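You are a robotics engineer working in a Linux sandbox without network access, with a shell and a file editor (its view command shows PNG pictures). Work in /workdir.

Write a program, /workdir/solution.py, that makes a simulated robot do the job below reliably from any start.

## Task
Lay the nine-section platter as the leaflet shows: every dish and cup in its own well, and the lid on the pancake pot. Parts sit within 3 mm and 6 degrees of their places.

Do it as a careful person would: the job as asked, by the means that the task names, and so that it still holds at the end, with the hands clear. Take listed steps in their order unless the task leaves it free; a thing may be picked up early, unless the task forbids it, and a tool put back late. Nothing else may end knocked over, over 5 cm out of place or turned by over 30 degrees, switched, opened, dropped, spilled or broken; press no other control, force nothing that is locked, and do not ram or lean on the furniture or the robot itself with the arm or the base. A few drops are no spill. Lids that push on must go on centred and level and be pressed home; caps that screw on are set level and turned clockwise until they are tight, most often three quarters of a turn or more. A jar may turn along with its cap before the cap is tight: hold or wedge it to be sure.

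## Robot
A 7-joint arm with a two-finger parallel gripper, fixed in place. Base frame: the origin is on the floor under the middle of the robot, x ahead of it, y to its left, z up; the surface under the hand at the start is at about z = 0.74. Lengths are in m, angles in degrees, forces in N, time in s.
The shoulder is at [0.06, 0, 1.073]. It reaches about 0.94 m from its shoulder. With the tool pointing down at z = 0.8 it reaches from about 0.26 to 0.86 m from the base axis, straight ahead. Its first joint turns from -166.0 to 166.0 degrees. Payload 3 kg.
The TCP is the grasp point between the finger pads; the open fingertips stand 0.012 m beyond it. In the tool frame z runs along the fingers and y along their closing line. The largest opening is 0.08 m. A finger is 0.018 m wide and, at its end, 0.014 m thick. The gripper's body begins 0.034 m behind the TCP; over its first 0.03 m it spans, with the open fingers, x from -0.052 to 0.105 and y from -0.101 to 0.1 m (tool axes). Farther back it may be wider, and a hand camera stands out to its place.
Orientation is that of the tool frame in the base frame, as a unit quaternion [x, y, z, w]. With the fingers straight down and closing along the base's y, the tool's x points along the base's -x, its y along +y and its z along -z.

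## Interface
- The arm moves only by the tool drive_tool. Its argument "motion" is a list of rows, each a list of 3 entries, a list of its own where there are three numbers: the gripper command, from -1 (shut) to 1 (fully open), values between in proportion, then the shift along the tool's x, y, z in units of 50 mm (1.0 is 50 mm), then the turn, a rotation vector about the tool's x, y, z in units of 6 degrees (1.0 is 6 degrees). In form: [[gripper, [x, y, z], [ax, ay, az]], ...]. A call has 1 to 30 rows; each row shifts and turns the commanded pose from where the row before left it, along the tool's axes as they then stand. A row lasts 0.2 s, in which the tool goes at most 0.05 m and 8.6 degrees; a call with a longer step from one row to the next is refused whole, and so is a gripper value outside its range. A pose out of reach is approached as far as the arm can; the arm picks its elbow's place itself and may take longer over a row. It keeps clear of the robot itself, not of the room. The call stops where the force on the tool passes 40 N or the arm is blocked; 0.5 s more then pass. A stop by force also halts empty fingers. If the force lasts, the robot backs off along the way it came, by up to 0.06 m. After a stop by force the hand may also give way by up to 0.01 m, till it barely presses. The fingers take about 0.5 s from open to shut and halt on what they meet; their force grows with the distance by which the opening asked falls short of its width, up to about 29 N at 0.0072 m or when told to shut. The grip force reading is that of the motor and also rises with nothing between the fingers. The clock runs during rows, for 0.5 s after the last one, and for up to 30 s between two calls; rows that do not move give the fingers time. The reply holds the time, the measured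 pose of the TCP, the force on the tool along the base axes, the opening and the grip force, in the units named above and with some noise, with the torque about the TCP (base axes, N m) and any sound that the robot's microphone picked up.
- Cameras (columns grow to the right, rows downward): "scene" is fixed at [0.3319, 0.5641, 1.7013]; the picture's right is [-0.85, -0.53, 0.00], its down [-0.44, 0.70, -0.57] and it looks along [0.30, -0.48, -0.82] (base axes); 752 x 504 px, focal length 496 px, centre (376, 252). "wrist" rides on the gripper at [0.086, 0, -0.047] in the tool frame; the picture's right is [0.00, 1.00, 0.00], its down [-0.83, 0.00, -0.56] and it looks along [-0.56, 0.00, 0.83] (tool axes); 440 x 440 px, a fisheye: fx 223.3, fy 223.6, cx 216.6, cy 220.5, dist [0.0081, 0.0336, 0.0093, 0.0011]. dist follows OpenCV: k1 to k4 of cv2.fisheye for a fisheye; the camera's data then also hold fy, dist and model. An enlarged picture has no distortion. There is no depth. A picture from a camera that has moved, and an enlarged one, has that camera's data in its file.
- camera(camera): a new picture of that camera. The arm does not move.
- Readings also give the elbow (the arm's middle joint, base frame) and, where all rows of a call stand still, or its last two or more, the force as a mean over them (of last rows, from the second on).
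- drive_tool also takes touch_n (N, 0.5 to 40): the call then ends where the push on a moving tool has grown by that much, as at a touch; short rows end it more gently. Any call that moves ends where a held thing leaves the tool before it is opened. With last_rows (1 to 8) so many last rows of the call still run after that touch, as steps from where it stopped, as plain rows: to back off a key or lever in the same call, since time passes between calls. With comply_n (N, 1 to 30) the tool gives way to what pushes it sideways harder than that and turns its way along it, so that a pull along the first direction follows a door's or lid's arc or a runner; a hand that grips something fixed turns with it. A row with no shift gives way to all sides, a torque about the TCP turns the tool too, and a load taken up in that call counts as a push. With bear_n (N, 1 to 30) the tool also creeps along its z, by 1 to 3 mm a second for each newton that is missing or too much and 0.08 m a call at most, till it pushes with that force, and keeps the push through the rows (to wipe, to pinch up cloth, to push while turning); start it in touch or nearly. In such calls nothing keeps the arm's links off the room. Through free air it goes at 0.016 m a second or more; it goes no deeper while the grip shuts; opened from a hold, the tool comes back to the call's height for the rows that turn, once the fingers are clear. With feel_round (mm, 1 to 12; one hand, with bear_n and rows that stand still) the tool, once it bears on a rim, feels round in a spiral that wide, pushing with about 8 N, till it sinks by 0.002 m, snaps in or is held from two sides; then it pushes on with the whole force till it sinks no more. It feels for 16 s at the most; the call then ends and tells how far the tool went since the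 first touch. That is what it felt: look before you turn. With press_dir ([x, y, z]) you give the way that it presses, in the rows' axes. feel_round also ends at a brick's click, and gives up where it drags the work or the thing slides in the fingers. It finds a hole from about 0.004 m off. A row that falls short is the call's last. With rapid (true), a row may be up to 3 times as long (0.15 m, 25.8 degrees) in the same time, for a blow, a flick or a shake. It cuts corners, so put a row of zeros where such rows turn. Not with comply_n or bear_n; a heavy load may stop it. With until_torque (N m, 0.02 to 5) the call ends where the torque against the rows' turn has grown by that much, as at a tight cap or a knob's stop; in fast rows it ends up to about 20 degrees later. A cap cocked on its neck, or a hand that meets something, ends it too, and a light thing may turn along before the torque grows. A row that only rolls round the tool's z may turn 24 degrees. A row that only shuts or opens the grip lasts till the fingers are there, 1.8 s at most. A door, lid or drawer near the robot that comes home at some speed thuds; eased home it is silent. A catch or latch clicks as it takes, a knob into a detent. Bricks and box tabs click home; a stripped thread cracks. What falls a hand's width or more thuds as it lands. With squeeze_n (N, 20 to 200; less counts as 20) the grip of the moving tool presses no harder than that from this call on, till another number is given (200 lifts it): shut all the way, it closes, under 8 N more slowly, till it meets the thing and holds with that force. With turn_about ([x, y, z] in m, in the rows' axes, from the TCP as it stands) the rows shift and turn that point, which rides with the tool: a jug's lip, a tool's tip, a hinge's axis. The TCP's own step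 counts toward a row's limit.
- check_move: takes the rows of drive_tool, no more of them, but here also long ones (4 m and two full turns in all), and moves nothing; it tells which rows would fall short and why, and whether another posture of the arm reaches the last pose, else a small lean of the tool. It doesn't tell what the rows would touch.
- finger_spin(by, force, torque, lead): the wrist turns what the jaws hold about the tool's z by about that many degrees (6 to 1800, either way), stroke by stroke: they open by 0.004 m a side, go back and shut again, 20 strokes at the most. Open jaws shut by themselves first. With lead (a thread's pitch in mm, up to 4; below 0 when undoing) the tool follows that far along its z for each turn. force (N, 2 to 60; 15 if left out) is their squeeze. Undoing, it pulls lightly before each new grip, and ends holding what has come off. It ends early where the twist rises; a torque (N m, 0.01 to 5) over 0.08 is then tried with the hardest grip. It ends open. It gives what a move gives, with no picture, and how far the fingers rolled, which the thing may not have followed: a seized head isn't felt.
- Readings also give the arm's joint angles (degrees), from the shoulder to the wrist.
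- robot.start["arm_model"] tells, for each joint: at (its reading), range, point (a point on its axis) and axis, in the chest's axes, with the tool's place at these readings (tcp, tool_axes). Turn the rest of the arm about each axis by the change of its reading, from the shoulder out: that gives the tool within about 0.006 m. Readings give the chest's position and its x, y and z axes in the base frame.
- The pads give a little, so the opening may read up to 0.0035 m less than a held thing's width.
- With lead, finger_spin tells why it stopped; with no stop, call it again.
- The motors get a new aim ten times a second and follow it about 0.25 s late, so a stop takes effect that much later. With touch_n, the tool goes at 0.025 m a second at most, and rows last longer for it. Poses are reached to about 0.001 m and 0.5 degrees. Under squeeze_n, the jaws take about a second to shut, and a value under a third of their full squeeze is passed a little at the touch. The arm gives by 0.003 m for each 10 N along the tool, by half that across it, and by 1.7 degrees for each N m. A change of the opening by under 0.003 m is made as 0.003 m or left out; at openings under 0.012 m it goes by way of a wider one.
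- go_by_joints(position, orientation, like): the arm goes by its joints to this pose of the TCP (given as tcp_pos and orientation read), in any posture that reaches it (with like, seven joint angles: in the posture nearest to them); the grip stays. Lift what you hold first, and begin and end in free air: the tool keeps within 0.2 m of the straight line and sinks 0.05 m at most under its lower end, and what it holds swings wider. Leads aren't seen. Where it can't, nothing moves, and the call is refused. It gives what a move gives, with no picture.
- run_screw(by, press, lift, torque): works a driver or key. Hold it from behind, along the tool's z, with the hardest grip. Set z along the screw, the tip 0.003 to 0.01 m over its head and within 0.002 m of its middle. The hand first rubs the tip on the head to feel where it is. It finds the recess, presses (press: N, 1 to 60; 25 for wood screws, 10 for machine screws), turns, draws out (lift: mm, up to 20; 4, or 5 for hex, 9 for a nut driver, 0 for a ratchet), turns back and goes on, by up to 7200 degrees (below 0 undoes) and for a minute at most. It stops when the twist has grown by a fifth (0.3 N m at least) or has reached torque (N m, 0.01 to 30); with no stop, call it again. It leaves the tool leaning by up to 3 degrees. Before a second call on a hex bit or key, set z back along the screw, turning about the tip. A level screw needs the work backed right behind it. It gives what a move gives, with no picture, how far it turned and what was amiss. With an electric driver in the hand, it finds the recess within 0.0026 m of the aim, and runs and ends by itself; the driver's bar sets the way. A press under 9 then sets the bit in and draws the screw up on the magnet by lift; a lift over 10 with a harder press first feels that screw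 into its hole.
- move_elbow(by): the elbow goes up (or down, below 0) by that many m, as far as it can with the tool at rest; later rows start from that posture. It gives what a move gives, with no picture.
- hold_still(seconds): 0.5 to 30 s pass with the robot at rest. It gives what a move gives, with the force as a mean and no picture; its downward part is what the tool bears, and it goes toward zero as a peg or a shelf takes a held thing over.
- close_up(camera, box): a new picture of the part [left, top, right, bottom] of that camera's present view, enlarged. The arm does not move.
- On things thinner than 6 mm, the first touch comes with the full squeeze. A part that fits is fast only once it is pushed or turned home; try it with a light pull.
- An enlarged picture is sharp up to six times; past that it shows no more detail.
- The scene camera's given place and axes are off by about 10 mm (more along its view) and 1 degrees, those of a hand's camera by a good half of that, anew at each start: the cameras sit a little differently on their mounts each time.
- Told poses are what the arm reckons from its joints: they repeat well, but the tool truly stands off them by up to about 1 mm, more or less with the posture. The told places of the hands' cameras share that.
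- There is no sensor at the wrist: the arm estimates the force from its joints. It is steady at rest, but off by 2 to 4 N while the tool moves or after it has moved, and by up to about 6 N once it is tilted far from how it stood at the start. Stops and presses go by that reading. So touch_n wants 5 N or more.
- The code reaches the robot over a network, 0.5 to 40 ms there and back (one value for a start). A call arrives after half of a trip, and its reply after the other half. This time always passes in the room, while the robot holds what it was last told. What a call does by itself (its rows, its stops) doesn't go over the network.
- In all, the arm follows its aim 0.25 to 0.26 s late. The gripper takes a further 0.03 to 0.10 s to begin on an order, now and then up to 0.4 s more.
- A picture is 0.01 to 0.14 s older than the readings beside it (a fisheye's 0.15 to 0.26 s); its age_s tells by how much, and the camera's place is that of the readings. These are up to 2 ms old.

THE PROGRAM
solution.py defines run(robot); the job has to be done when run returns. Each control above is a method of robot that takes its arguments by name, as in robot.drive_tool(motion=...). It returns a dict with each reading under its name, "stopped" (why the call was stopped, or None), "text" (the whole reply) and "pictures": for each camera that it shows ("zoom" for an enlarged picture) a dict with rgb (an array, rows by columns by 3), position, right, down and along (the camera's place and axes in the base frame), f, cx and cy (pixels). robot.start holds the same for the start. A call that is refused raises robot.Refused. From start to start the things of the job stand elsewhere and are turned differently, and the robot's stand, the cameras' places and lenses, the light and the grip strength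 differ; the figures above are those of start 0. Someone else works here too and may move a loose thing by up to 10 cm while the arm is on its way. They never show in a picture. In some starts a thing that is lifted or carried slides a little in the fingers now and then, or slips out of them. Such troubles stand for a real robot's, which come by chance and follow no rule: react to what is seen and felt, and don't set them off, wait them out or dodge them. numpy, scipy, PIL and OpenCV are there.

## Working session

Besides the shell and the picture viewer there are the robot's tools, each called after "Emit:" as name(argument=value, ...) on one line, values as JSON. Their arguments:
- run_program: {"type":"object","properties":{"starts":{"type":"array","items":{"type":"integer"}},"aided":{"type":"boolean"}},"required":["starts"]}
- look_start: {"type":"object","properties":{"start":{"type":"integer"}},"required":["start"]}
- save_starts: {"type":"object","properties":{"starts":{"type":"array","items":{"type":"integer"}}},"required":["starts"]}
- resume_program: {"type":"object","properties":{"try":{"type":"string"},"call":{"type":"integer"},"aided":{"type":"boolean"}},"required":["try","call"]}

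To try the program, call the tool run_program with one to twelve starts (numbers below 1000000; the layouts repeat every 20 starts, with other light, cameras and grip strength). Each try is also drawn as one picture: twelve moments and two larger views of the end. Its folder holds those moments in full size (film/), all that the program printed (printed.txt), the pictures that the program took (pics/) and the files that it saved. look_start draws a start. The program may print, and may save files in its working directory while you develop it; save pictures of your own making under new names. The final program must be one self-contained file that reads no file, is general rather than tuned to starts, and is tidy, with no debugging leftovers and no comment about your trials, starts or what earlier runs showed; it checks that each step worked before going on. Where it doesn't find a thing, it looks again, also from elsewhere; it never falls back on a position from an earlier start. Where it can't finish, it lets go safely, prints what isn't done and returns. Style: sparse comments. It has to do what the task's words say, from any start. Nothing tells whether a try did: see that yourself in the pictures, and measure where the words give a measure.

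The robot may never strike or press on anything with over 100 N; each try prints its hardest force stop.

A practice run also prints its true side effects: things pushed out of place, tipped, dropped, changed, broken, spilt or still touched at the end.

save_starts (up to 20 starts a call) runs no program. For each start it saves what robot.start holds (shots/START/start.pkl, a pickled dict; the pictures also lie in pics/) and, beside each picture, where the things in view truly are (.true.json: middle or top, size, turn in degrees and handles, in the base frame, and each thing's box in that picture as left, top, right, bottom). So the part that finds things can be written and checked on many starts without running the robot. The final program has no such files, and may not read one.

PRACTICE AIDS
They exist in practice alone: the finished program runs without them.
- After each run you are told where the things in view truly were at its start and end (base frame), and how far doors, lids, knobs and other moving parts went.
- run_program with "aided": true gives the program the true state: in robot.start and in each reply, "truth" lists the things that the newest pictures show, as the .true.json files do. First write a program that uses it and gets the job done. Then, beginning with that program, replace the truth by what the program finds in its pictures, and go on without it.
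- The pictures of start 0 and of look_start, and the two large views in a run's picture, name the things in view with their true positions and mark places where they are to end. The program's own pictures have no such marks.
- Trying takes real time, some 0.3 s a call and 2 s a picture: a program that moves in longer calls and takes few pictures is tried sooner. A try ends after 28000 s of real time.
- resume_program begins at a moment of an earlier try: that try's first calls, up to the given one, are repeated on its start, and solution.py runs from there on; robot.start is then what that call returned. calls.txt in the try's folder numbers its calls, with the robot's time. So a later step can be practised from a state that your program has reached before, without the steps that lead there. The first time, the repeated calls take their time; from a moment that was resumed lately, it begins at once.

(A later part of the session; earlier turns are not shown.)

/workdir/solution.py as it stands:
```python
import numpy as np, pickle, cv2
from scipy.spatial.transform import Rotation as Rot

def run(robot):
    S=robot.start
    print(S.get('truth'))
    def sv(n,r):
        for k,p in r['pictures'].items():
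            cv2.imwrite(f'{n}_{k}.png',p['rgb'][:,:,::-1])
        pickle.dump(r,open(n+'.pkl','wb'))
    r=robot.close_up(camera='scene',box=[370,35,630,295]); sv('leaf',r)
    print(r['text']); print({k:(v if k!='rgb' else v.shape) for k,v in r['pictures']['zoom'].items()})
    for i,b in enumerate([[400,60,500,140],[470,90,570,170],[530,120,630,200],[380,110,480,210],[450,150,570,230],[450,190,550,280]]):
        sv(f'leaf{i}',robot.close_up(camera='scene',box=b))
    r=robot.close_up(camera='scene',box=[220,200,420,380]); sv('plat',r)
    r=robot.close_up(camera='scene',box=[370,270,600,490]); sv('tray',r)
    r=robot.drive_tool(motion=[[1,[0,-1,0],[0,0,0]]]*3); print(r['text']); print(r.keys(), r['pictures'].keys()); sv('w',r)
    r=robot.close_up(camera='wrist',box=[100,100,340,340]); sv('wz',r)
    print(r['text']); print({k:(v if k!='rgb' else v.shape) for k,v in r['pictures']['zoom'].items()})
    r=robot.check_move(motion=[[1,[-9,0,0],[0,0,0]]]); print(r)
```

```bash
cd /workdir; ls runs/003_start1 runs/003_start1/*/; cut -c1-700 runs/003_start1/printed.txt; cat runs/003_start1/calls.txt
```

```text
runs/003_start1:
calls.txt
film
film.png
leaf.pkl
leaf0.pkl
leaf0_zoom.png
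leaf1.pkl
leaf1_zoom.png
leaf2.pkl
leaf2_zoom.png
leaf3.pkl
leaf3_zoom.png
leaf4.pkl
leaf4_zoom.png
leaf5.pkl
leaf5_zoom.png
leaf_zoom.png
pics
plat.pkl
plat_zoom.png
printed.txt
solution.py
tray.pkl
tray_zoom.png
w.pkl
wz.pkl
wz_zoom.png

runs/003_start1/film/:
00_0s.png
01_0s.png
02_0s.png
03_0s.png
04_0s.png
05_0s.png
06_1s.png
07_1s.png
08_1s.png
09_1s.png
10_1s.png
11_1s.png

runs/003_start1/pics/:
000_scene.json
000_scene.png
000_wrist.json
000_wrist.png
001_zoom.json
001_zoom.png
002_zoom.json
002_zoom.png
003_zoom.json
003_zoom.png
004_zoom.json
004_zoom.png
005_zoom.json
005_zoom.png
006_zoom.json
006_zoom.png
007_zoom.json
007_zoom.png
008_zoom.json
008_zoom.png
009_zoom.json
009_zoom.png
011_zoom.json
011_zoom.png
[{'name': 'lacquer platter', 'centre': [0.553, 0.072, 0.751], 'size': [0.256, 0.256, 0.023], 'yaw': 63.0, 'tilt': 0, 'foot_top_z': [0.74, 0.763]}, {'name': 'carrot dish', 'centre': [0.636, -0.327, 0.759], 'size': [0.079, 0.055, 0.03], 'yaw': -96.0, 'tilt': 0, 'foot_top_z': [0.744, 0.774]}, {'name': 'cucumber dish', 'centre': [0.761, 0.451, 0.759], 'size': [0.079, 0.055, 0.03], 'yaw': -92.0, 'tilt': 0, 'foot_top_z': [0.744, 0.774]}, {'name': 'beef dish', 'centre': [0.728, -0.336, 0.759], 'size': [0.079, 0.055, 0.03], 'yaw': -96.0, 'tilt': 0, 'foot_top_z': [0.744, 0.774]}, {'name': 'egg yolk dish', 'centre': [0.669, 0.454, 0.759], 'size': [0.079, 0.055, 0.03], 'yaw': 88.0, 'tilt': 0, 'foot_top
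1.94 times; it has an f, cx and cy of its own
{'position': array([ 0.2311, -0.3744,  1.7009]), 'right': array([ 0.66  , -0.7513,  0.    ]), 'down': array([-0.6301, -0.5535, -0.5447]), 'along': array([ 0.4092,  0.3595, -0.8386]), 'f': 1113.1, 'cx': 135.6, 'cy': 420.6, 'age_s': 0.028, 'rgb': (504, 752, 3)}
t: 1.4
tcp_pos: [0.4467, 0.0728, 1.0284]
orientation: [0.0, 1.0, 0.002, 0.0]
wrist_force: [-1.1, 1.5, 0.2]
moment: [-0.12, -0.28, -0.13]
width: 0.08
grasp_force: 0.0
joint angles: [20.9, -24.5, -10.1, 150.2, -4.8, 53.9, 14.5]
elbow: [0.0121, -0.034, 1.394]
joints allow a turn about the tool's z of: [150.0, -270.0]
chest position: [-0.0002, -0.0001, 1.0731]
chest axes: [[1.0, 0.0, 0.0], [0.0, 1.0, 0.0001], [0.0, -0.0001, 1.0]]
dict_keys(['stopped', 'text', 't', 'tcp_pos', 'orientation', 'wrist_force', 'moment', 'width', 'grasp_force', 'joint angles', 'elbow', "joints allow a turn about the tool's z of", 'chest position', 'chest axes', 'truth', 'pictures']) dict_keys([])
1.50 times; it has an f, cx and cy of its own
{'position': array([0.3607, 0.0724, 1.0759]), 'right': array([0.0011, 1.    , 0.0048]), 'down': array([ 0.8278, -0.0036,  0.561 ]), 'along': array([ 0.561 ,  0.0033, -0.8278]), 'f': 334.1, 'cx': 212.3, 'cy': 220.9, 'age_s': 0.193, 'rgb': (440, 440, 3)}
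{'stopped': None, 'text': 'would fall short: row 1 (row 1: the arm is stretched; short by 0.051 m and 0.0 degrees; no clear posture reaches the last pose from here; it does with the tool turned by [0.0, -30.0, 0.0] degrees about the base axes)', 'would fall short': 'row 1 (row 1: the arm is stretched; short by 0.051 m and 0.0 degrees; no clear posture reaches the last pose from here; it does with the tool turned by [0.0, -30.0, 0.0] degrees about the base axes)', 'truth': [{'name': 'lacquer platter', 'centre': [0.553, 0.072, 0.751], 'size': [0.256, 0.256, 0.023], 'yaw': 63.0, 'tilt': 0, 'foot_top_z': [0.74, 0.763]}, {'name': 'carrot dish', 'centre': [0.636, -0.327, 0.759], 'size': [0.079, 0.
1 0.0 s close_up
2 0.1 s close_up
3 0.1 s close_up
4 0.1 s close_up
5 0.1 s close_up
6 0.2 s close_up
7 0.2 s close_up
8 0.2 s close_up
9 0.2 s close_up
10 1.4 s drive_tool
11 1.4 s close_up
12 1.4 s check_move
```

View /workdir/runs/003_start1/leaf_zoom.png

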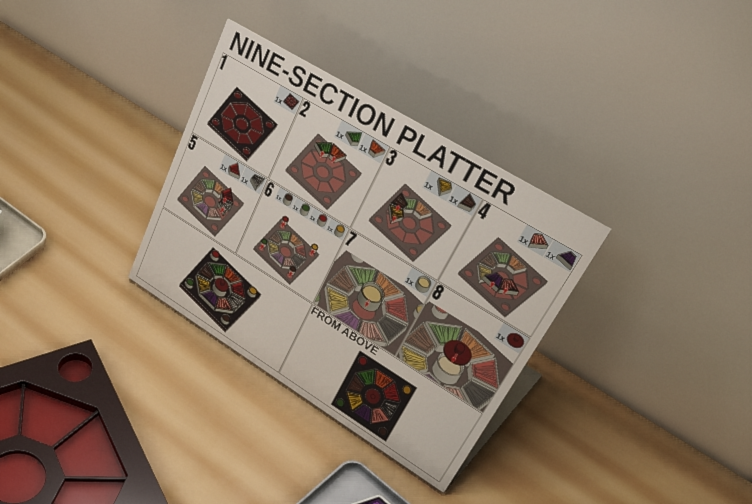

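```bash
cd /workdir/runs/003_start1; python3 -c "
import cv2,numpy as np
ims=[cv2.imread(f'leaf{i}_zoom.png') for i in range(6)]
cv2.imwrite('/workdir/pics/leafs.png',np.vstack([np.hstack(ims[i*2:i*2+2]) for i in range(3)]))
cv2.imwrite('/workdir/pics/pt.png',np.hstack([cv2.imread('plat_zoom.png'),cv2.imread('tray_zoom.png')]))
"
```

```text
(no output)
```

View /workdir/pics/leafs.png

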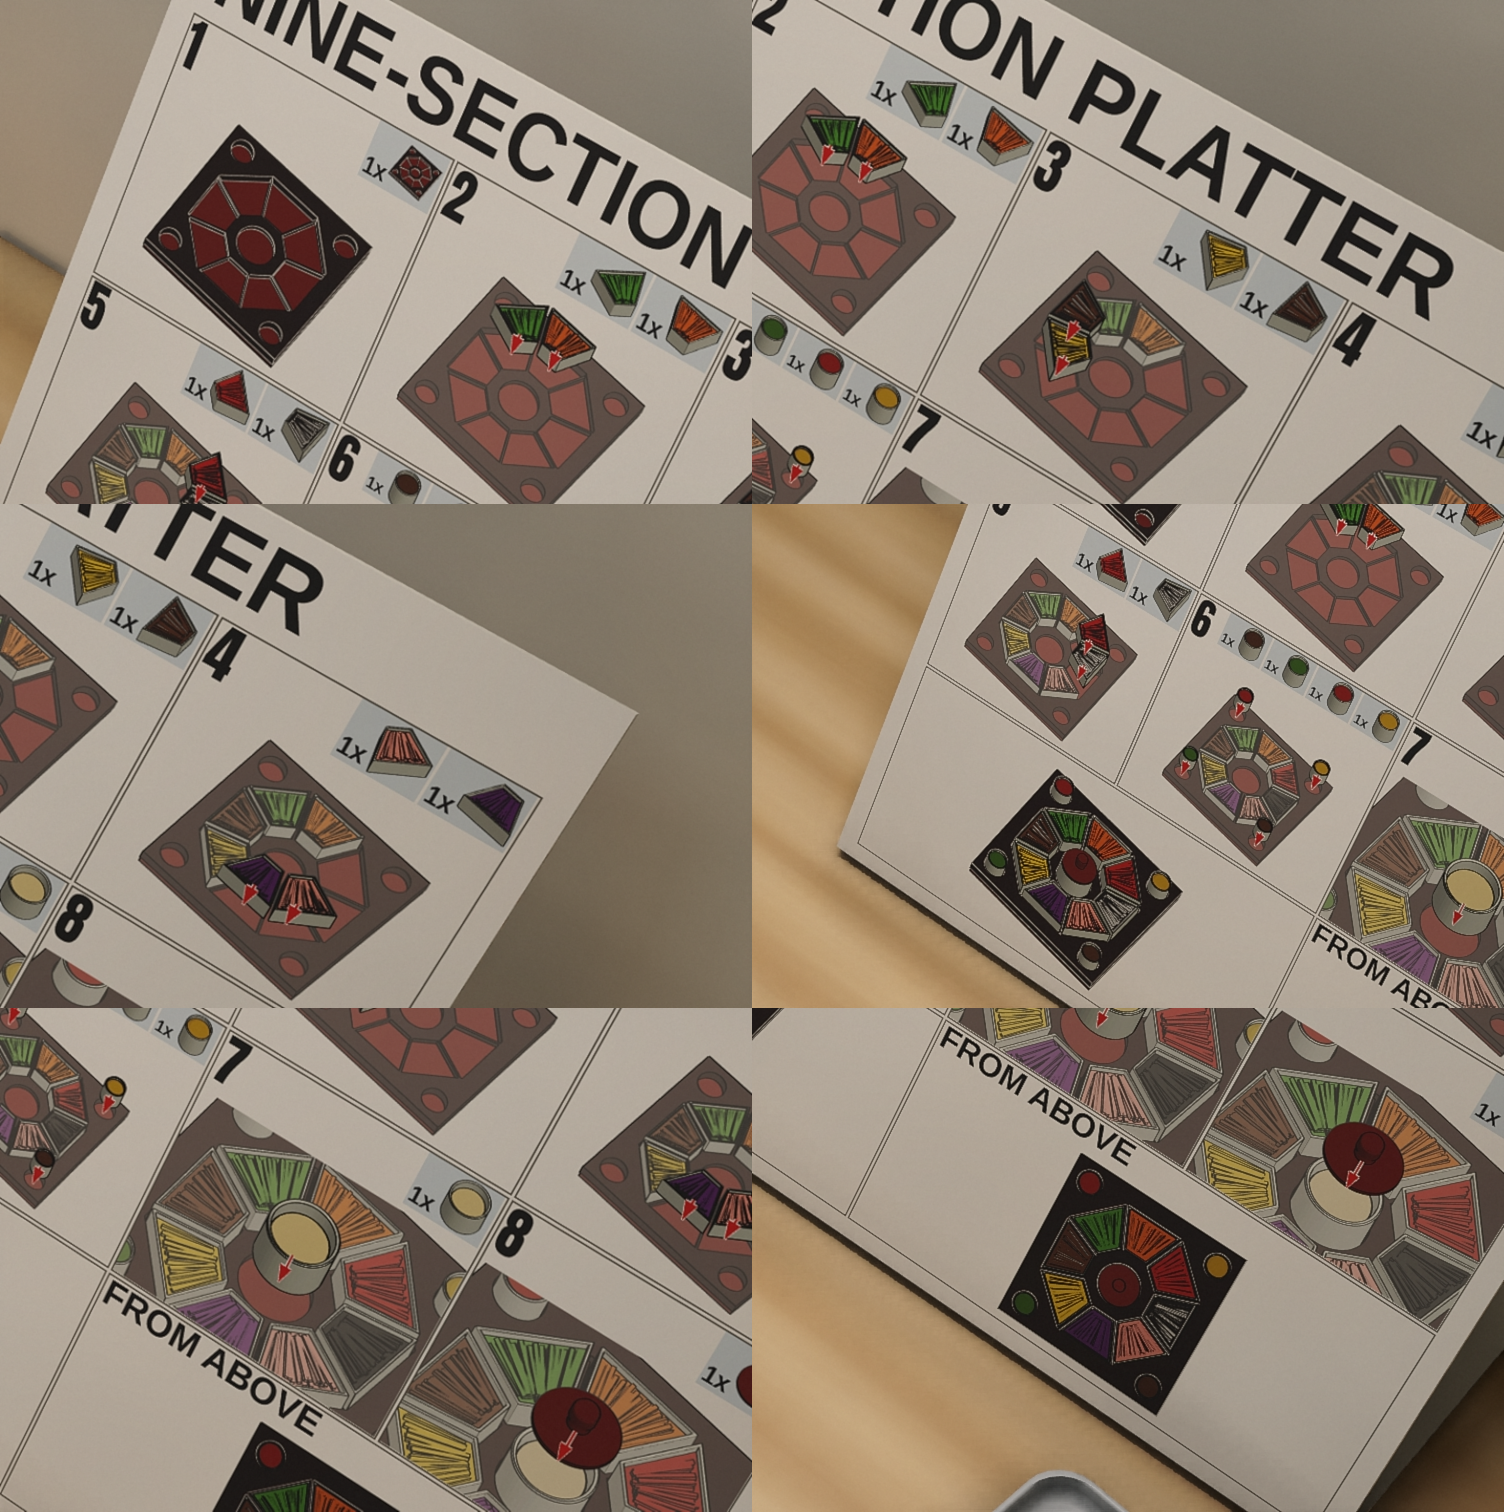

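View /workdir/pics/pt.png

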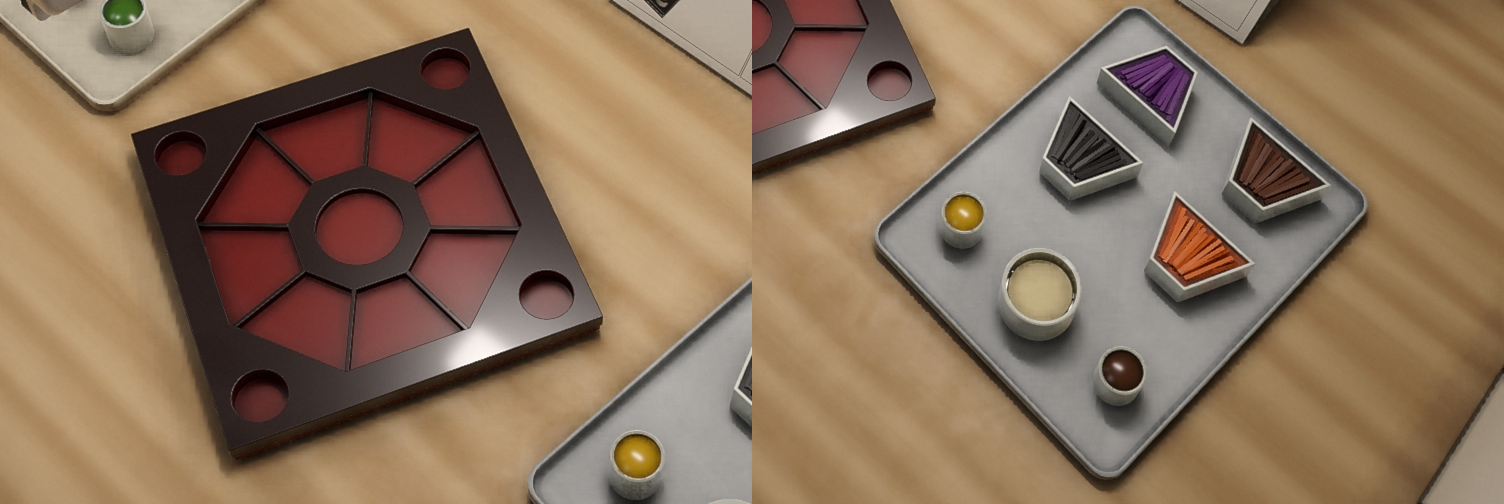

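View /workdir/runs/003_start1/film.png

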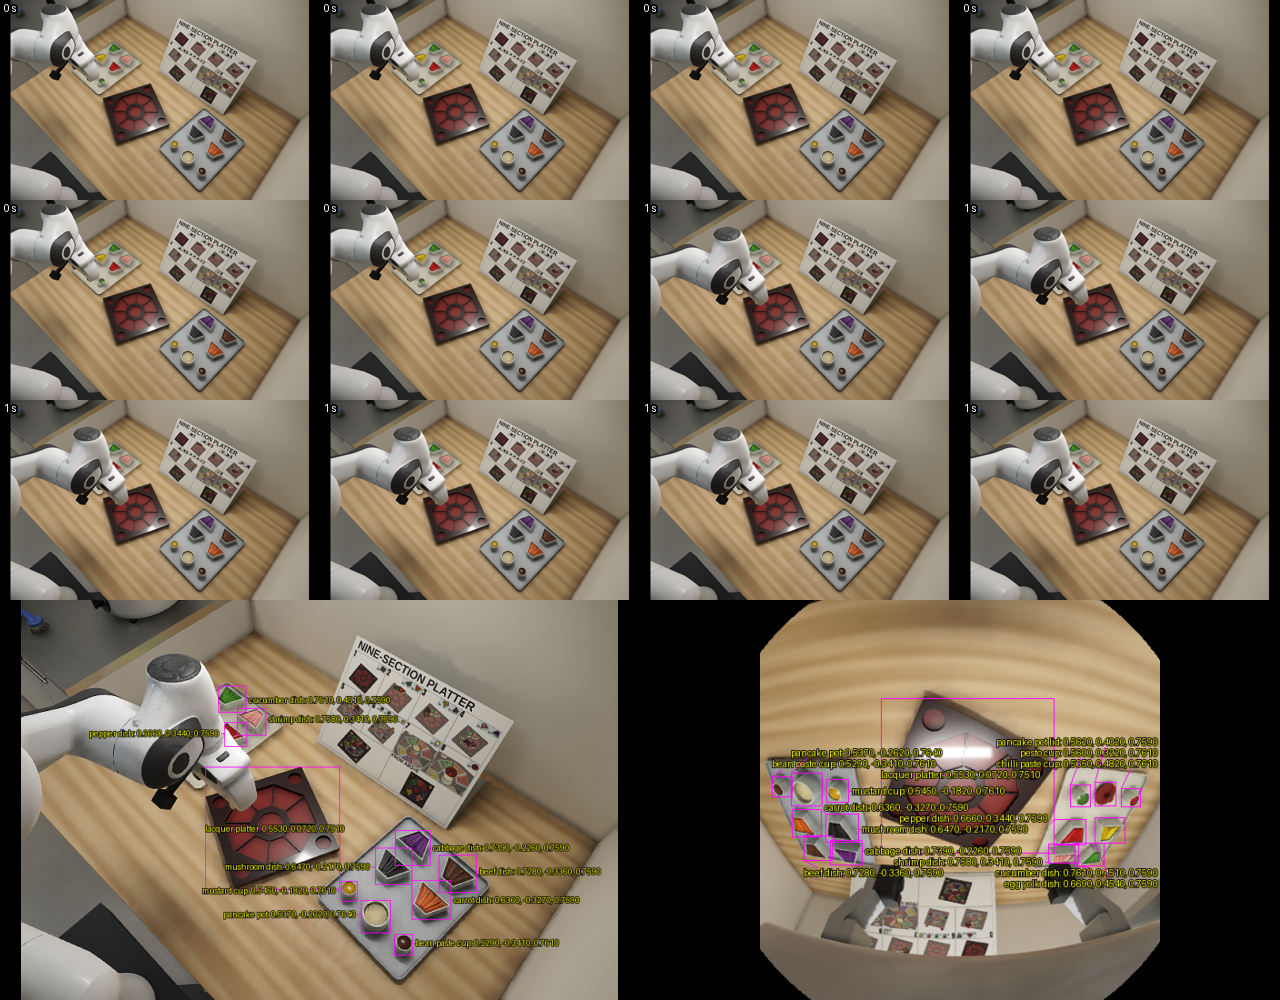

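```bash
cd /workdir; cat > dev/leafgeo.py <<'E'
import pickle, numpy as np, cv2, json
from scipy.optimize import least_squares
def ray(p,u,v):
    d=p['along']+p['right']*(u-p['cx'])/p['f']+p['down']*(v-p['cy'])/p['f']; return d
def onz(p,u,v,z):
    d=ray(p,u,v); return p['position']+d*(z-p['position'][2])/d[2]
def proj(p,X):
    d=X-p['position']; z=d@p['along']; return np.stack([p['cx']+p['f']*(d@p['right'])/z,p['cy']+p['f']*(d@p['down'])/z],-1)
p=pickle.load(open('runs/003_start1/leaf.pkl','rb'))['pictures']['zoom']
uv=np.array([[129,280],[443,492],[611,229],[227,19]],float)
def corners(x):
    cx,cy,yaw,w,h,lean=x
    r=np.array([np.sin(yaw),-np.cos(yaw),0]); n=np.array([np.cos(yaw),np.sin(yaw),0]); up=n*np.sin(lean)+np.array([0,0,np.cos(lean)])
    b=np.array([cx,cy,0.742])
    return np.array([b-r*w/2,b+r*w/2,b+r*w/2+up*h,b-r*w/2+up*h])
s=least_squares(lambda x:(proj(p,corners(x))-uv).ravel(),[0.8,0,0,0.3,0.25,0.3]); print(s.x,np.degrees(s.x[[2,5]]),s.fun); print(corners(s.x))
p=pickle.load(open('shots/1/start.pkl','rb'))['pictures']['scene']
for q in [(293,41),(0,232),(728,305),(605,503)]: print(q,onz(p,*q,0.74))
for s in range(20):
    th={}
    for c in ['scene','wrist']:
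        for t in json.load(open(f'shots/{s}/pics/000_{c}.true.json'))['things']: th[t['name']]=t
    g=lambda n: (th[n]['centre'][:2],th[n]['yaw']) if n in th else None
    print(s,g('lacquer platter'),th['lacquer platter']['foot_top_z'],g('cabbage dish'),g('beef dish'),g('shrimp dish'),g('cucumber dish'),len(th))
print([t for t in th.values() if 'tray' in t['name']])
E
python3 dev/leafgeo.py
```

```text
[ 0.83558114 -0.04052185 -0.00180993  0.41431691  0.29849015  0.51194287] [-0.10370119 29.33216567] [ 0.1012362  -0.77296877  0.59067619  1.18301709 -0.68629378 -0.80084082
  0.12138188  0.42981538]
[[ 0.83595609  0.16663626  0.742     ]
 [ 0.8352062  -0.24767997  0.742     ]
 [ 0.98142791 -0.24794462  1.00222204]
 [ 0.9821778   0.16637161  1.00222204]]
(293, 41) [1.05187587 0.63624682 0.74      ]
(0, 232) [0.22988444 0.64643211 0.74      ]
(728, 305) [ 1.04796498 -0.53888515  0.74      ]
(605, 503) [ 0.58538545 -0.53689794  0.74      ]
0 ([0.587, 0.015], -22.0) [0.74, 0.763] ([0.73, -0.273], 88.0) ([0.725, -0.383], -92.0) ([0.752, 0.339], 100.0) ([0.733, 0.447], -80.0) 15
1 ([0.553, 0.072], 63.0) [0.74, 0.763] ([0.739, -0.226], 84.0) ([0.728, -0.336], -96.0) ([0.758, 0.341], 88.0) ([0.761, 0.451], -92.0) 16
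2 ([0.544, 0.063], -158.0) [0.74, 0.763] ([0.745, -0.221], 90.0) ([0.745, -0.331], -90.0) ([0.77, 0.367], 92.0) ([0.767, 0.477], -88.0) 16
3 ([0.592, 0.164], -58.0) [0.74, 0.763] ([0.745, -0.121], 90.0) ([0.745, -0.231], -90.0) ([0.741, 0.466], 92.0) ([0.738, 0.576], -88.0) 16
4 ([0.617, -0.144], -28.0) [0.74, 0.763] ([0.745, -0.421], 90.0) ([0.745, -0.531], -90.0) ([0.763, 0.18], 97.0) ([0.749, 0.289], -83.0) 15
5 ([0.595, -0.041], -105.0) [0.74, 0.763] ([0.795, -0.321], 90.0) ([0.795, -0.431], -90.0) ([0.786, 0.24], 88.0) ([0.79, 0.35], -92.0) 16
6 ([0.577, 0.049], -174.0) [0.74, 0.763] ([0.735, -0.217], 90.0) ([0.735, -0.327], -90.0) ([0.764, 0.362], 90.0) ([0.763, 0.472], -90.0) 15
7 ([0.625, 0.018], 42.0) [0.74, 0.763] ([0.795, -0.271], 90.0) ([0.795, -0.381], -90.0) ([0.789, 0.291], 86.0) ([0.797, 0.401], -94.0) 15
8 ([0.588, 0.007], 99.0) [0.74, 0.763] ([0.732, -0.324], 87.0) ([0.725, -0.434], -93.0) ([0.777, 0.276], 96.0) ([0.767, 0.385], -84.0) 15
9 ([0.613, 0.095], -22.0) [0.74, 0.763] ([0.749, -0.175], 87.0) ([0.744, -0.285], -93.0) ([0.729, 0.411], 91.0) ([0.727, 0.521], -89.0) 15
10 ([0.567, 0.088], 110.0) [0.74, 0.763] ([0.736, -0.167], 93.0) ([0.742, -0.276], -87.0) ([0.767, 0.404], 90.0) ([0.767, 0.514], -90.0) 16
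11 ([0.65, 0.042], 179.0) [0.74, 0.763] ([0.795, -0.221], 90.0) ([0.795, -0.331], -90.0) ([0.778, 0.34], 86.0) ([0.786, 0.449], -94.0) 16
12 ([0.608, 0.075], -70.0) [0.74, 0.763] ([0.736, -0.217], 92.0) ([0.74, -0.327], -88.0) ([0.735, 0.351], 90.0) ([0.735, 0.461], -90.0) 16
13 ([0.593, 0.129], 148.0) [0.74, 0.763] ([0.745, -0.171], 90.0) ([0.745, -0.281], -90.0) ([0.762, 0.416], 92.0) ([0.757, 0.526], -88.0) 16
14 ([0.552, 0.043], 23.0) [0.74, 0.763] ([0.745, -0.221], 90.0) ([0.745, -0.331], -90.0) ([0.75, 0.341], 85.0) ([0.759, 0.45], -95.0) 15
15 ([0.609, -0.025], 31.0) [0.74, 0.763] ([0.795, -0.321], 90.0) ([0.795, -0.431], -90.0) ([0.791, 0.253], 90.0) ([0.791, 0.363], -90.0) 16
16 ([0.646, 0.094], 13.0) [0.74, 0.763] ([0.745, -0.221], 90.0) ([0.745, -0.331], -90.0) ([0.766, 0.345], 89.0) ([0.767, 0.455], -91.0) 16
17 ([0.638, -0.017], -85.0) [0.74, 0.763] ([0.745, -0.271], 90.0) ([0.745, -0.381], -90.0) ([0.761, 0.294], 86.0) ([0.768, 0.404], -94.0) 16
18 ([0.644, -0.018], -79.0) [0.74, 0.763] ([0.745, -0.271], 90.0) ([0.745, -0.381], -90.0) ([0.732, 0.303], 88.0) ([0.735, 0.413], -92.0) 16
19 ([0.628, 0.186], -91.0) [0.74, 0.763] ([0.738, -0.124], 88.0) ([0.735, -0.233], -92.0) ([0.747, 0.445], 88.0) ([0.751, 0.555], -92.0) 16
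[{'name': 'cream topping tray', 'centre': [0.647, 0.504, 0.747], 'size': [0.25, 0.31, 0.014], 'yaw': -92.0, 'tilt': 0, 'foot_top_z': [0.74, 0.754], 'box': [247, 217, 388, 324]}]
```

```bash
cd /workdir; cat > dev/xcore.py <<'E'
import numpy as np, pickle, cv2
from scipy.spatial.transform import Rotation as Rot

def down(psi, pitch=0.0):
    return Rot.from_euler('z',psi,degrees=True).as_matrix()@np.diag([-1.,1,-1])@Rot.from_euler('y',pitch,degrees=True).as_matrix()

class X:
    def __init__(s,robot):
        s.r=robot; s.last=robot.start; s.grip=1.0; s.n=0
        R=Rot.from_quat(s.last['orientation']).as_matrix()
        s.psi=np.degrees(np.arctan2(-R[1,0],-R[0,0])); s.pitch=0
        s.truth={t['name']:t for t in robot.start.get('truth',[])}
    def pose(s): return np.array(s.last['tcp_pos']),Rot.from_quat(s.last['orientation']).as_matrix()
    def go(s,p,psi=None,pitch=0,step=0.035,tail=1,**kw):
        psi=s.psi if psi is None else psi
        p0,R0=s.pose(); p=np.array(p,float)
        n=int(max(1,np.ceil(np.linalg.norm(p-p0)/step),np.ceil(np.hypot(psi-s.psi,pitch-s.pitch)/7)))
        rows=[]; pp,RR=p0,R0
        for i in range(1,n+1):
            t=i/n; q=p0+(p-p0)*t; R=down(s.psi+(psi-s.psi)*t,s.pitch+(pitch-s.pitch)*t)
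            rows.append([s.grip,list(RR.T@(q-pp)/0.05),list(Rot.from_matrix(RR.T@R).as_rotvec(degrees=True)/6)]); pp,RR=q,R
        rows+=[[s.grip,[0,0,0],[0,0,0]]]*tail
        rows=[[float(r[0]),[float(a) for a in r[1]],[float(a) for a in r[2]]] for r in rows]
        for i in range(0,len(rows),30):
            s.last=s.r.drive_tool(motion=rows[i:i+30],**kw)
            if s.last['stopped']: break
        s.psi,s.pitch=psi,pitch
        p1,R1=s.pose()
        print('go',np.round(p,4),psi,pitch,'err',np.round((p1-p)*1000,1),np.round(Rot.from_matrix(R1@down(psi,pitch).T).as_rotvec(degrees=True),2),s.last['stopped'],s.last['joint angles'],s.last['wrist_force'],s.last['width'],s.last['t'])
        return s.last
    def jaws(s,w,n=3,**kw):
        s.grip=float(np.clip(w/0.04-1,-1,1)); s.last=s.r.drive_tool(motion=[[s.grip,[0,0,0],[0,0,0]]]*n,**kw)
        print('jaws',w,s.last['width'],s.last['grasp_force'],s.last['wrist_force'],s.last['stopped'],s.last['tcp_pos'])
    def keep(s,name,r):
        pickle.dump(r,open(name+'.pkl','wb'))
        for t in r.get('truth',[]): s.truth[t['name']]=t
        return list(r['pictures'].values())[0]
    def pic(s,name,cam='wrist'): return s.keep(name,s.r.camera(camera=cam))
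    def zoom(s,name,box,cam='wrist'): return s.keep(name,s.r.close_up(camera=cam,box=[int(b) for b in box]))
    def view(s,c,psi,back,z,pitch=0):
        a=np.radians(psi)
        return s.go([c[0]-back*np.cos(a),c[1]-back*np.sin(a),z],psi,pitch,tail=2)
def fish(p,X):
    d=np.asarray(X)-p['position']; x,y,z=d@p['right'],d@p['down'],d@p['along']; r=np.hypot(x,y); t=np.arctan2(r,z); k=p['dist']
    t=t*(1+k[0]*t**2+k[1]*t**4+k[2]*t**6+k[3]*t**8)
    return p['cx']+p['f']*t*x/r,p['cy']+p['fy']*t*y/r
E
cat > dev/x1.py <<'E'
def run(robot):
    x=X(robot); T=x.truth
    c=np.array(T['lacquer platter']['centre'])
    k=0
    for psi,back,z,pitch in [(0,0.0,0.95,0),(-70,0.0,0.95,0),(0,0.0,0.87,0),(80,0.0,0.95,0),(160,0.0,0.95,0),(90,0,0.87,0),(0,-0.06,0.93,20),(0,0.1,0.93,0)]:
        x.view(c,psi,back,z,pitch)
        p=x.pic(f'p{k}'); u,v=fish(p,c); h=125 if z>0.9 else 160
        x.zoom(f'pz{k}',[max(0,u-h),max(0,v-h),min(440,u+h),min(440,v+h)])
        if k in(2,5):
            x.zoom(f'pzz{k}',[u-50,v-50,u+50,v+50])
        k+=1
    for n in ['mushroom dish','pancake pot','mustard cup','pesto cup','pancake pot lid','pepper dish']:
        c=np.array(T[n]['centre']); k=n.split()[0]+n.split()[-1]
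        for j,(psi,back,z) in enumerate([(0,-0.06,0.87),(0,0.02,0.83),(90,0,0.83)]):
            x.view(c,psi,back,z)
            p=x.pic(f'{k}{j}'); u,v=fish(p,c); h=70 if 'dish' in n else 55
            x.zoom(f'{k}z{j}',[u-h,v-h,u+h,v+h])
E
cat dev/xcore.py dev/x1.py > solution.py
```

```text
(no output)
```

Emit:
run_program(starts=[0], aided=true)

```text
start 0: the program ran to its end; ended at 76 s after 80 calls; force stops 0; side effects: none; picture: runs/004_start0/film.png
truly, at the start (base frame, m): lacquer platter middle [0.587, 0.015, 0.751], turned -22.0 degrees; carrot dish middle [0.633, -0.379, 0.759], turned -92.0 degrees; cucumber dish middle [0.733, 0.447, 0.759], turned -80.0 degrees; beef dish middle [0.725, -0.383, 0.759], turned -92.0 degrees; egg yolk dish middle [0.642, 0.432, 0.759], turned 100.0 degrees; cabbage dish middle [0.73, -0.273, 0.759], turned 88.0 degrees; shrimp dish middle [0.752, 0.339, 0.759], turned 100.0 degrees; mushroom dish middle [0.638, -0.269, 0.759], turned -92.0 degrees; pepper dish middle [0.661, 0.323, 0.759], turned -80.0 degrees; mustard cup middle [0.534, -0.24, 0.761], turned -2.0 degrees; chilli paste cup middle [0.535, 0.439, 0.761], turned 10.0 degrees; pesto cup middle [0.562, 0.281, 0.761], turned 10.0 degrees; bean paste cup middle [0.527, -0.4, 0.761], turned -2.0 degrees; pancake pot middle [0.53, -0.32, 0.764], turned -2.0 degrees; pancake pot lid middle [0.548, 0.36, 0.759], turned 10.0 degrees
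truly, at the end (base frame, m): lacquer platter middle [0.587, 0.015, 0.751], turned -22.0 degrees; carrot dish middle [0.633, -0.379, 0.759], turned -92.0 degrees; cucumber dish middle [0.733, 0.447, 0.759], turned -80.0 degrees; beef dish middle [0.725, -0.383, 0.759], turned -92.0 degrees; egg yolk dish middle [0.642, 0.432, 0.759], turned 100.0 degrees; cabbage dish middle [0.73, -0.273, 0.759], turned 88.0 degrees; shrimp dish middle [0.752, 0.339, 0.759], turned 100.0 degrees; pepper dish middle [0.661, 0.323, 0.759], turned -80.0 degrees; chilli paste cup middle [0.535, 0.439, 0.761], turned 10.0 degrees; pesto cup middle [0.562, 0.281, 0.761], turned 10.0 degrees; pancake pot lid middle [0.548, 0.36, 0.759], turned 10.0 degrees; cream topping tray middle [0.642, 0.376, 0.747], turned -80.0 degrees
, -28.2] [-0.1, -1.0, 0.3] 0.08 26.7
go [ 0.618 -0.269  0.83 ] 0 0 err [0.  0.5 1.2] [ 0.11 -0.46 -0.23] None [-14.5, 32.4, -11.4, 111.8, 10.6, 36.5, -32.5] [-0.9, -1.0, 0.2] 0.08 28.2
go [ 0.638 -0.269  0.83 ] 90 0 err [ 0.5 -0.5 -0.8] [0.16 0.32 0.  ] None [-29.4, 34.8, 4.6, 106.7, -4.1, 39.0, -112.4] [0.5, 0.6, 0.3] 0.08 31.8
go [ 0.59 -0.32  0.87] 0 0 err [-0.5  0.1 -0.6] [-0.11 -0.11  0.  ] None [-18.9, 28.1, -12.8, 112.1, 9.1, 40.6, -37.2] [1.3, 0.3, -0.2] 0.08 35.3
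go [ 0.51 -0.32  0.83] 0 0 err [0.3 0.2 0.8] [-0.11 -0.11  0.11] None [-21.8, 24.1, -12.9, 126.6, 10.4, 30.0, -42.7] [0.1, -0.1, 1.3] 0.08 36.9
go [ 0.53 -0.32  0.83] 90 0 err [-0.2 -0.1 -0.9] [ 0.24  0.08 -0.16] None [-36.9, 25.8, 2.5, 123.0, -1.9, 31.5, -122.9] [1.5, -0.2, 0.3] 0.08 40.4
go [ 0.594 -0.24   0.87 ] 0 0 err [ 0.1  0.2 -1.4] [-0.23  0.11  0.  ] None [-12.5, 23.5, -11.7, 119.7, 7.3, 37.5, -29.1] [-0.1, -0.6, 0.2] 0.08 44.0
go [ 0.514 -0.24   0.83 ] 0 0 err [-0.5 -0.1  0.2] [ 0.11 -0.34  0.11] None [-15.4, 19.5, -11.6, 134.7, 9.1, 26.3, -34.6] [-0.2, -0.5, 0.4] 0.08 45.5
go [ 0.534 -0.24   0.83 ] 90 0 err [ 0.4 -0.4  0.2] [ 0.41  0.24 -0.16] None [-32.3, 21.4, 5.0, 130.6, -3.4, 28.5, -114.6] [0.1, 1.0, 0.5] 0.08 49.0
go [0.622 0.281 0.87 ] 0 0 err [-1.7  0.9 -3.3] [-0.34 -0.11  0.23] None [25.1, 29.0, 1.8, 110.0, -1.8, 41.1, 27.8] [0.3, 0.7, 0.6] 0.08 53.2
go [0.542 0.281 0.83 ] 0 0 err [0.6 0.2 1. ] [ 0.    0.11 -0.11] None [27.5, 24.2, 2.6, 125.3, -2.0, 30.6, 31.7] [1.0, 0.3, 0.6] 0.08 54.7
go [0.562 0.281 0.83 ] 90 0 err [-0.1 -0.4 -0.3] [0.16 0.16 0.16] None [10.8, 27.8, 17.9, 121.4, -14.7, 33.0, -51.1] [0.1, -0.9, 0.1] 0.08 58.3
go [0.608 0.36  0.87 ] 0 0 err [-0.5  0.1 -0.3] [0.   0.11 0.  ] None [31.3, 32.8, 2.2, 102.9, -1.6, 44.4, 34.3] [-0.1, 0.8, 0.1] 0.08 61.8
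go [0.528 0.36  0.83 ] 0 0 err [0.5 0.5 0.1] [-0.34 -0.34  0.  ] None [35.1, 28.4, 2.5, 118.2, -2.8, 33.4, 39.6] [-0.8, -0.6, 1.0] 0.08 63.4
go [0.548 0.36  0.83 ] 90 0 err [-0.4 -0.2  0. ] [0.24 0.08 0.08] None [16.8, 32.1, 19.7, 114.3, -17.2, 36.3, -42.4] [-0.3, 0.3, 0.6] 0.08 66.9
go [0.721 0.323 0.87 ] 0 0 err [-0.  -0.2  0.1] [-0.11  0.34 -0.11] None [25.0, 46.8, 1.4, 78.1, -1.1, 55.4, 26.7] [-1.1, -0.4, 0.7] 0.08 70.5
go [0.641 0.323 0.83 ] 0 0 err [ 0.1 -0.3 -0.2] [ 0.23 -0.23 -0.11] None [27.4, 38.2, 1.8, 100.5, -1.5, 41.1, 30.0] [0.9, -0.3, -0.7] 0.08 72.0
go [0.661 0.323 0.83 ] 90 0 err [ 0.   0.2 -0.7] [-0.16 -0.16 -0.16] None [12.5, 42.8, 18.2, 94.9, -17.9, 45.0, -50.9] [1.3, 0.4, -0.1] 0.08 75.5
```

```bash
cd /workdir; cat > dev/mont.py <<'E'
import sys,pickle,cv2,numpy as np
def load(f):
    if f.endswith('.png'): return cv2.imread(f)
    return list(pickle.load(open(f,'rb'))['pictures'].values())[0]['rgb'][:,:,::-1].copy()
def mont(ims,nc,out=None):
    h=max(i.shape[0] for i in ims); w=max(i.shape[1] for i in ims)
    ims=[cv2.copyMakeBorder(i,0,h-i.shape[0],0,w-i.shape[1],0) for i in ims]
    while len(ims)%nc: ims.append(np.zeros_like(ims[0]))
    m=np.vstack([np.hstack(ims[i:i+nc]) for i in range(0,len(ims),nc)])
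    if out: cv2.imwrite(out,m)
    return m
if __name__=='__main__':
    mont([load(f) for f in sys.argv[3:]],int(sys.argv[2]),sys.argv[1])
E
cd runs/004_start0; head -8 printed.txt; python3 ../../dev/mont.py ../../pics/a.png 3 p0.pkl pz0.pkl pz1.pkl pz2.pkl pzz2.pkl pz3.pkl p5.pkl pzz5.pkl pz7.pkl
```

```text
go [0.587 0.015 0.95 ] 0 0 err [-0.5 -0.6 -0.1] [ 0.   -0.11 -0.11] None [3.6, 5.9, -2.0, 130.7, 0.3, 43.3, 1.5] [1.3, 0.3, -1.4] 0.08 2.3
go [0.587 0.015 0.95 ] -70 0 err [0.7 1.4 0.2] [0.13 0.19 0.2 ] None [7.3, 6.2, -5.5, 130.2, 1.1, 43.9, 70.8] [0.5, 1.2, -0.8] 0.08 5.3
go [0.587 0.015 0.87 ] 0 0 err [ 0.2 -0.7  0.4] [ 0.   -0.11 -0.23] None [0.2, 15.2, 1.3, 132.2, -0.6, 32.5, 2.1] [0.1, -0.1, 0.2] 0.08 8.2
go [0.587 0.015 0.95 ] 80 0 err [-0.6  0.  -0.3] [-0.1  -0.24  0.34] None [-8.1, 5.9, 9.8, 130.8, -1.7, 43.1, -77.4] [0.0, 0.4, -0.1] 0.08 11.6
go [0.587 0.015 0.95 ] 160 0 err [-0.2  0.1 -0.7] [ 0.06  0.34 -0.15] None [-12.5, 6.3, 14.1, 130.3, -2.0, 43.8, -156.7] [-0.1, 0.4, 0.5] 0.08 14.9
go [0.587 0.015 0.87 ] 90 0 err [-0.5  0.  -0.3] [-0.24 -0.24  0.16] None [-4.8, 15.3, 6.3, 132.3, -3.5, 32.3, -86.1] [-0.1, -0.5, 0.4] 0.08 17.9
go [0.647 0.015 0.93 ] 0 20 err [ 0.4 -0.2  0.8] [ 0.34  0.28 -0.06] None [6.3, 27.4, -5.8, 98.9, 3.3, 74.1, -0.9] [0.6, -0.1, -1.7] 0.08 21.6
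go [0.487 0.015 0.93 ] 0 0 err [-0.2  0.  -0.9] [ 0.   -0.23 -0.23] None [8.0, -6.8, -6.1, 150.5, -1.3, 36.2, 3.2] [1.9, -0.7, -0.3] 0.08 23.6
```

View /workdir/pics/a.png

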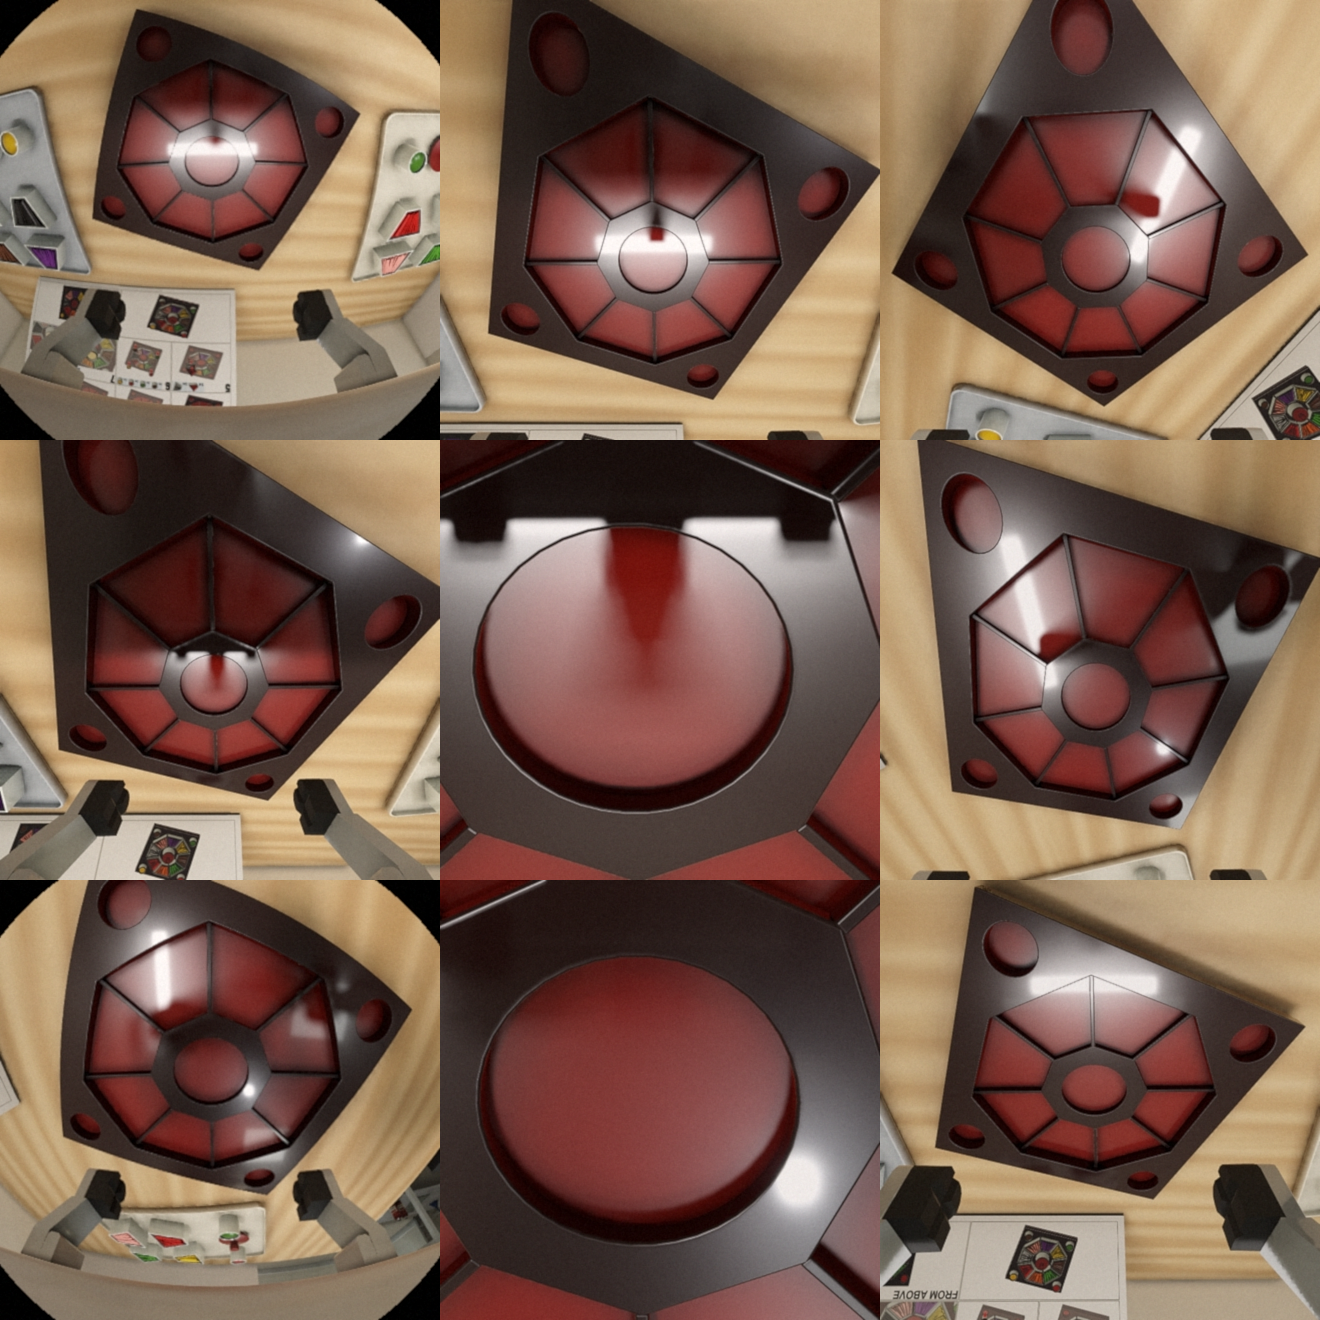

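```bash
cd /workdir/runs/004_start0; python3 ../../dev/mont.py ../../pics/a.png 4 mushroomdishz0.pkl mushroomdishz2.pkl pepperdishz0.pkl pepperdishz1.pkl pancakepotz0.pkl pancakepotz1.pkl pancakelidz0.pkl pancakelidz1.pkl mustardcupz0.pkl pestocupz1.pkl pestocup2.pkl pepperdish2.pkl
```

```text
(no output)
```

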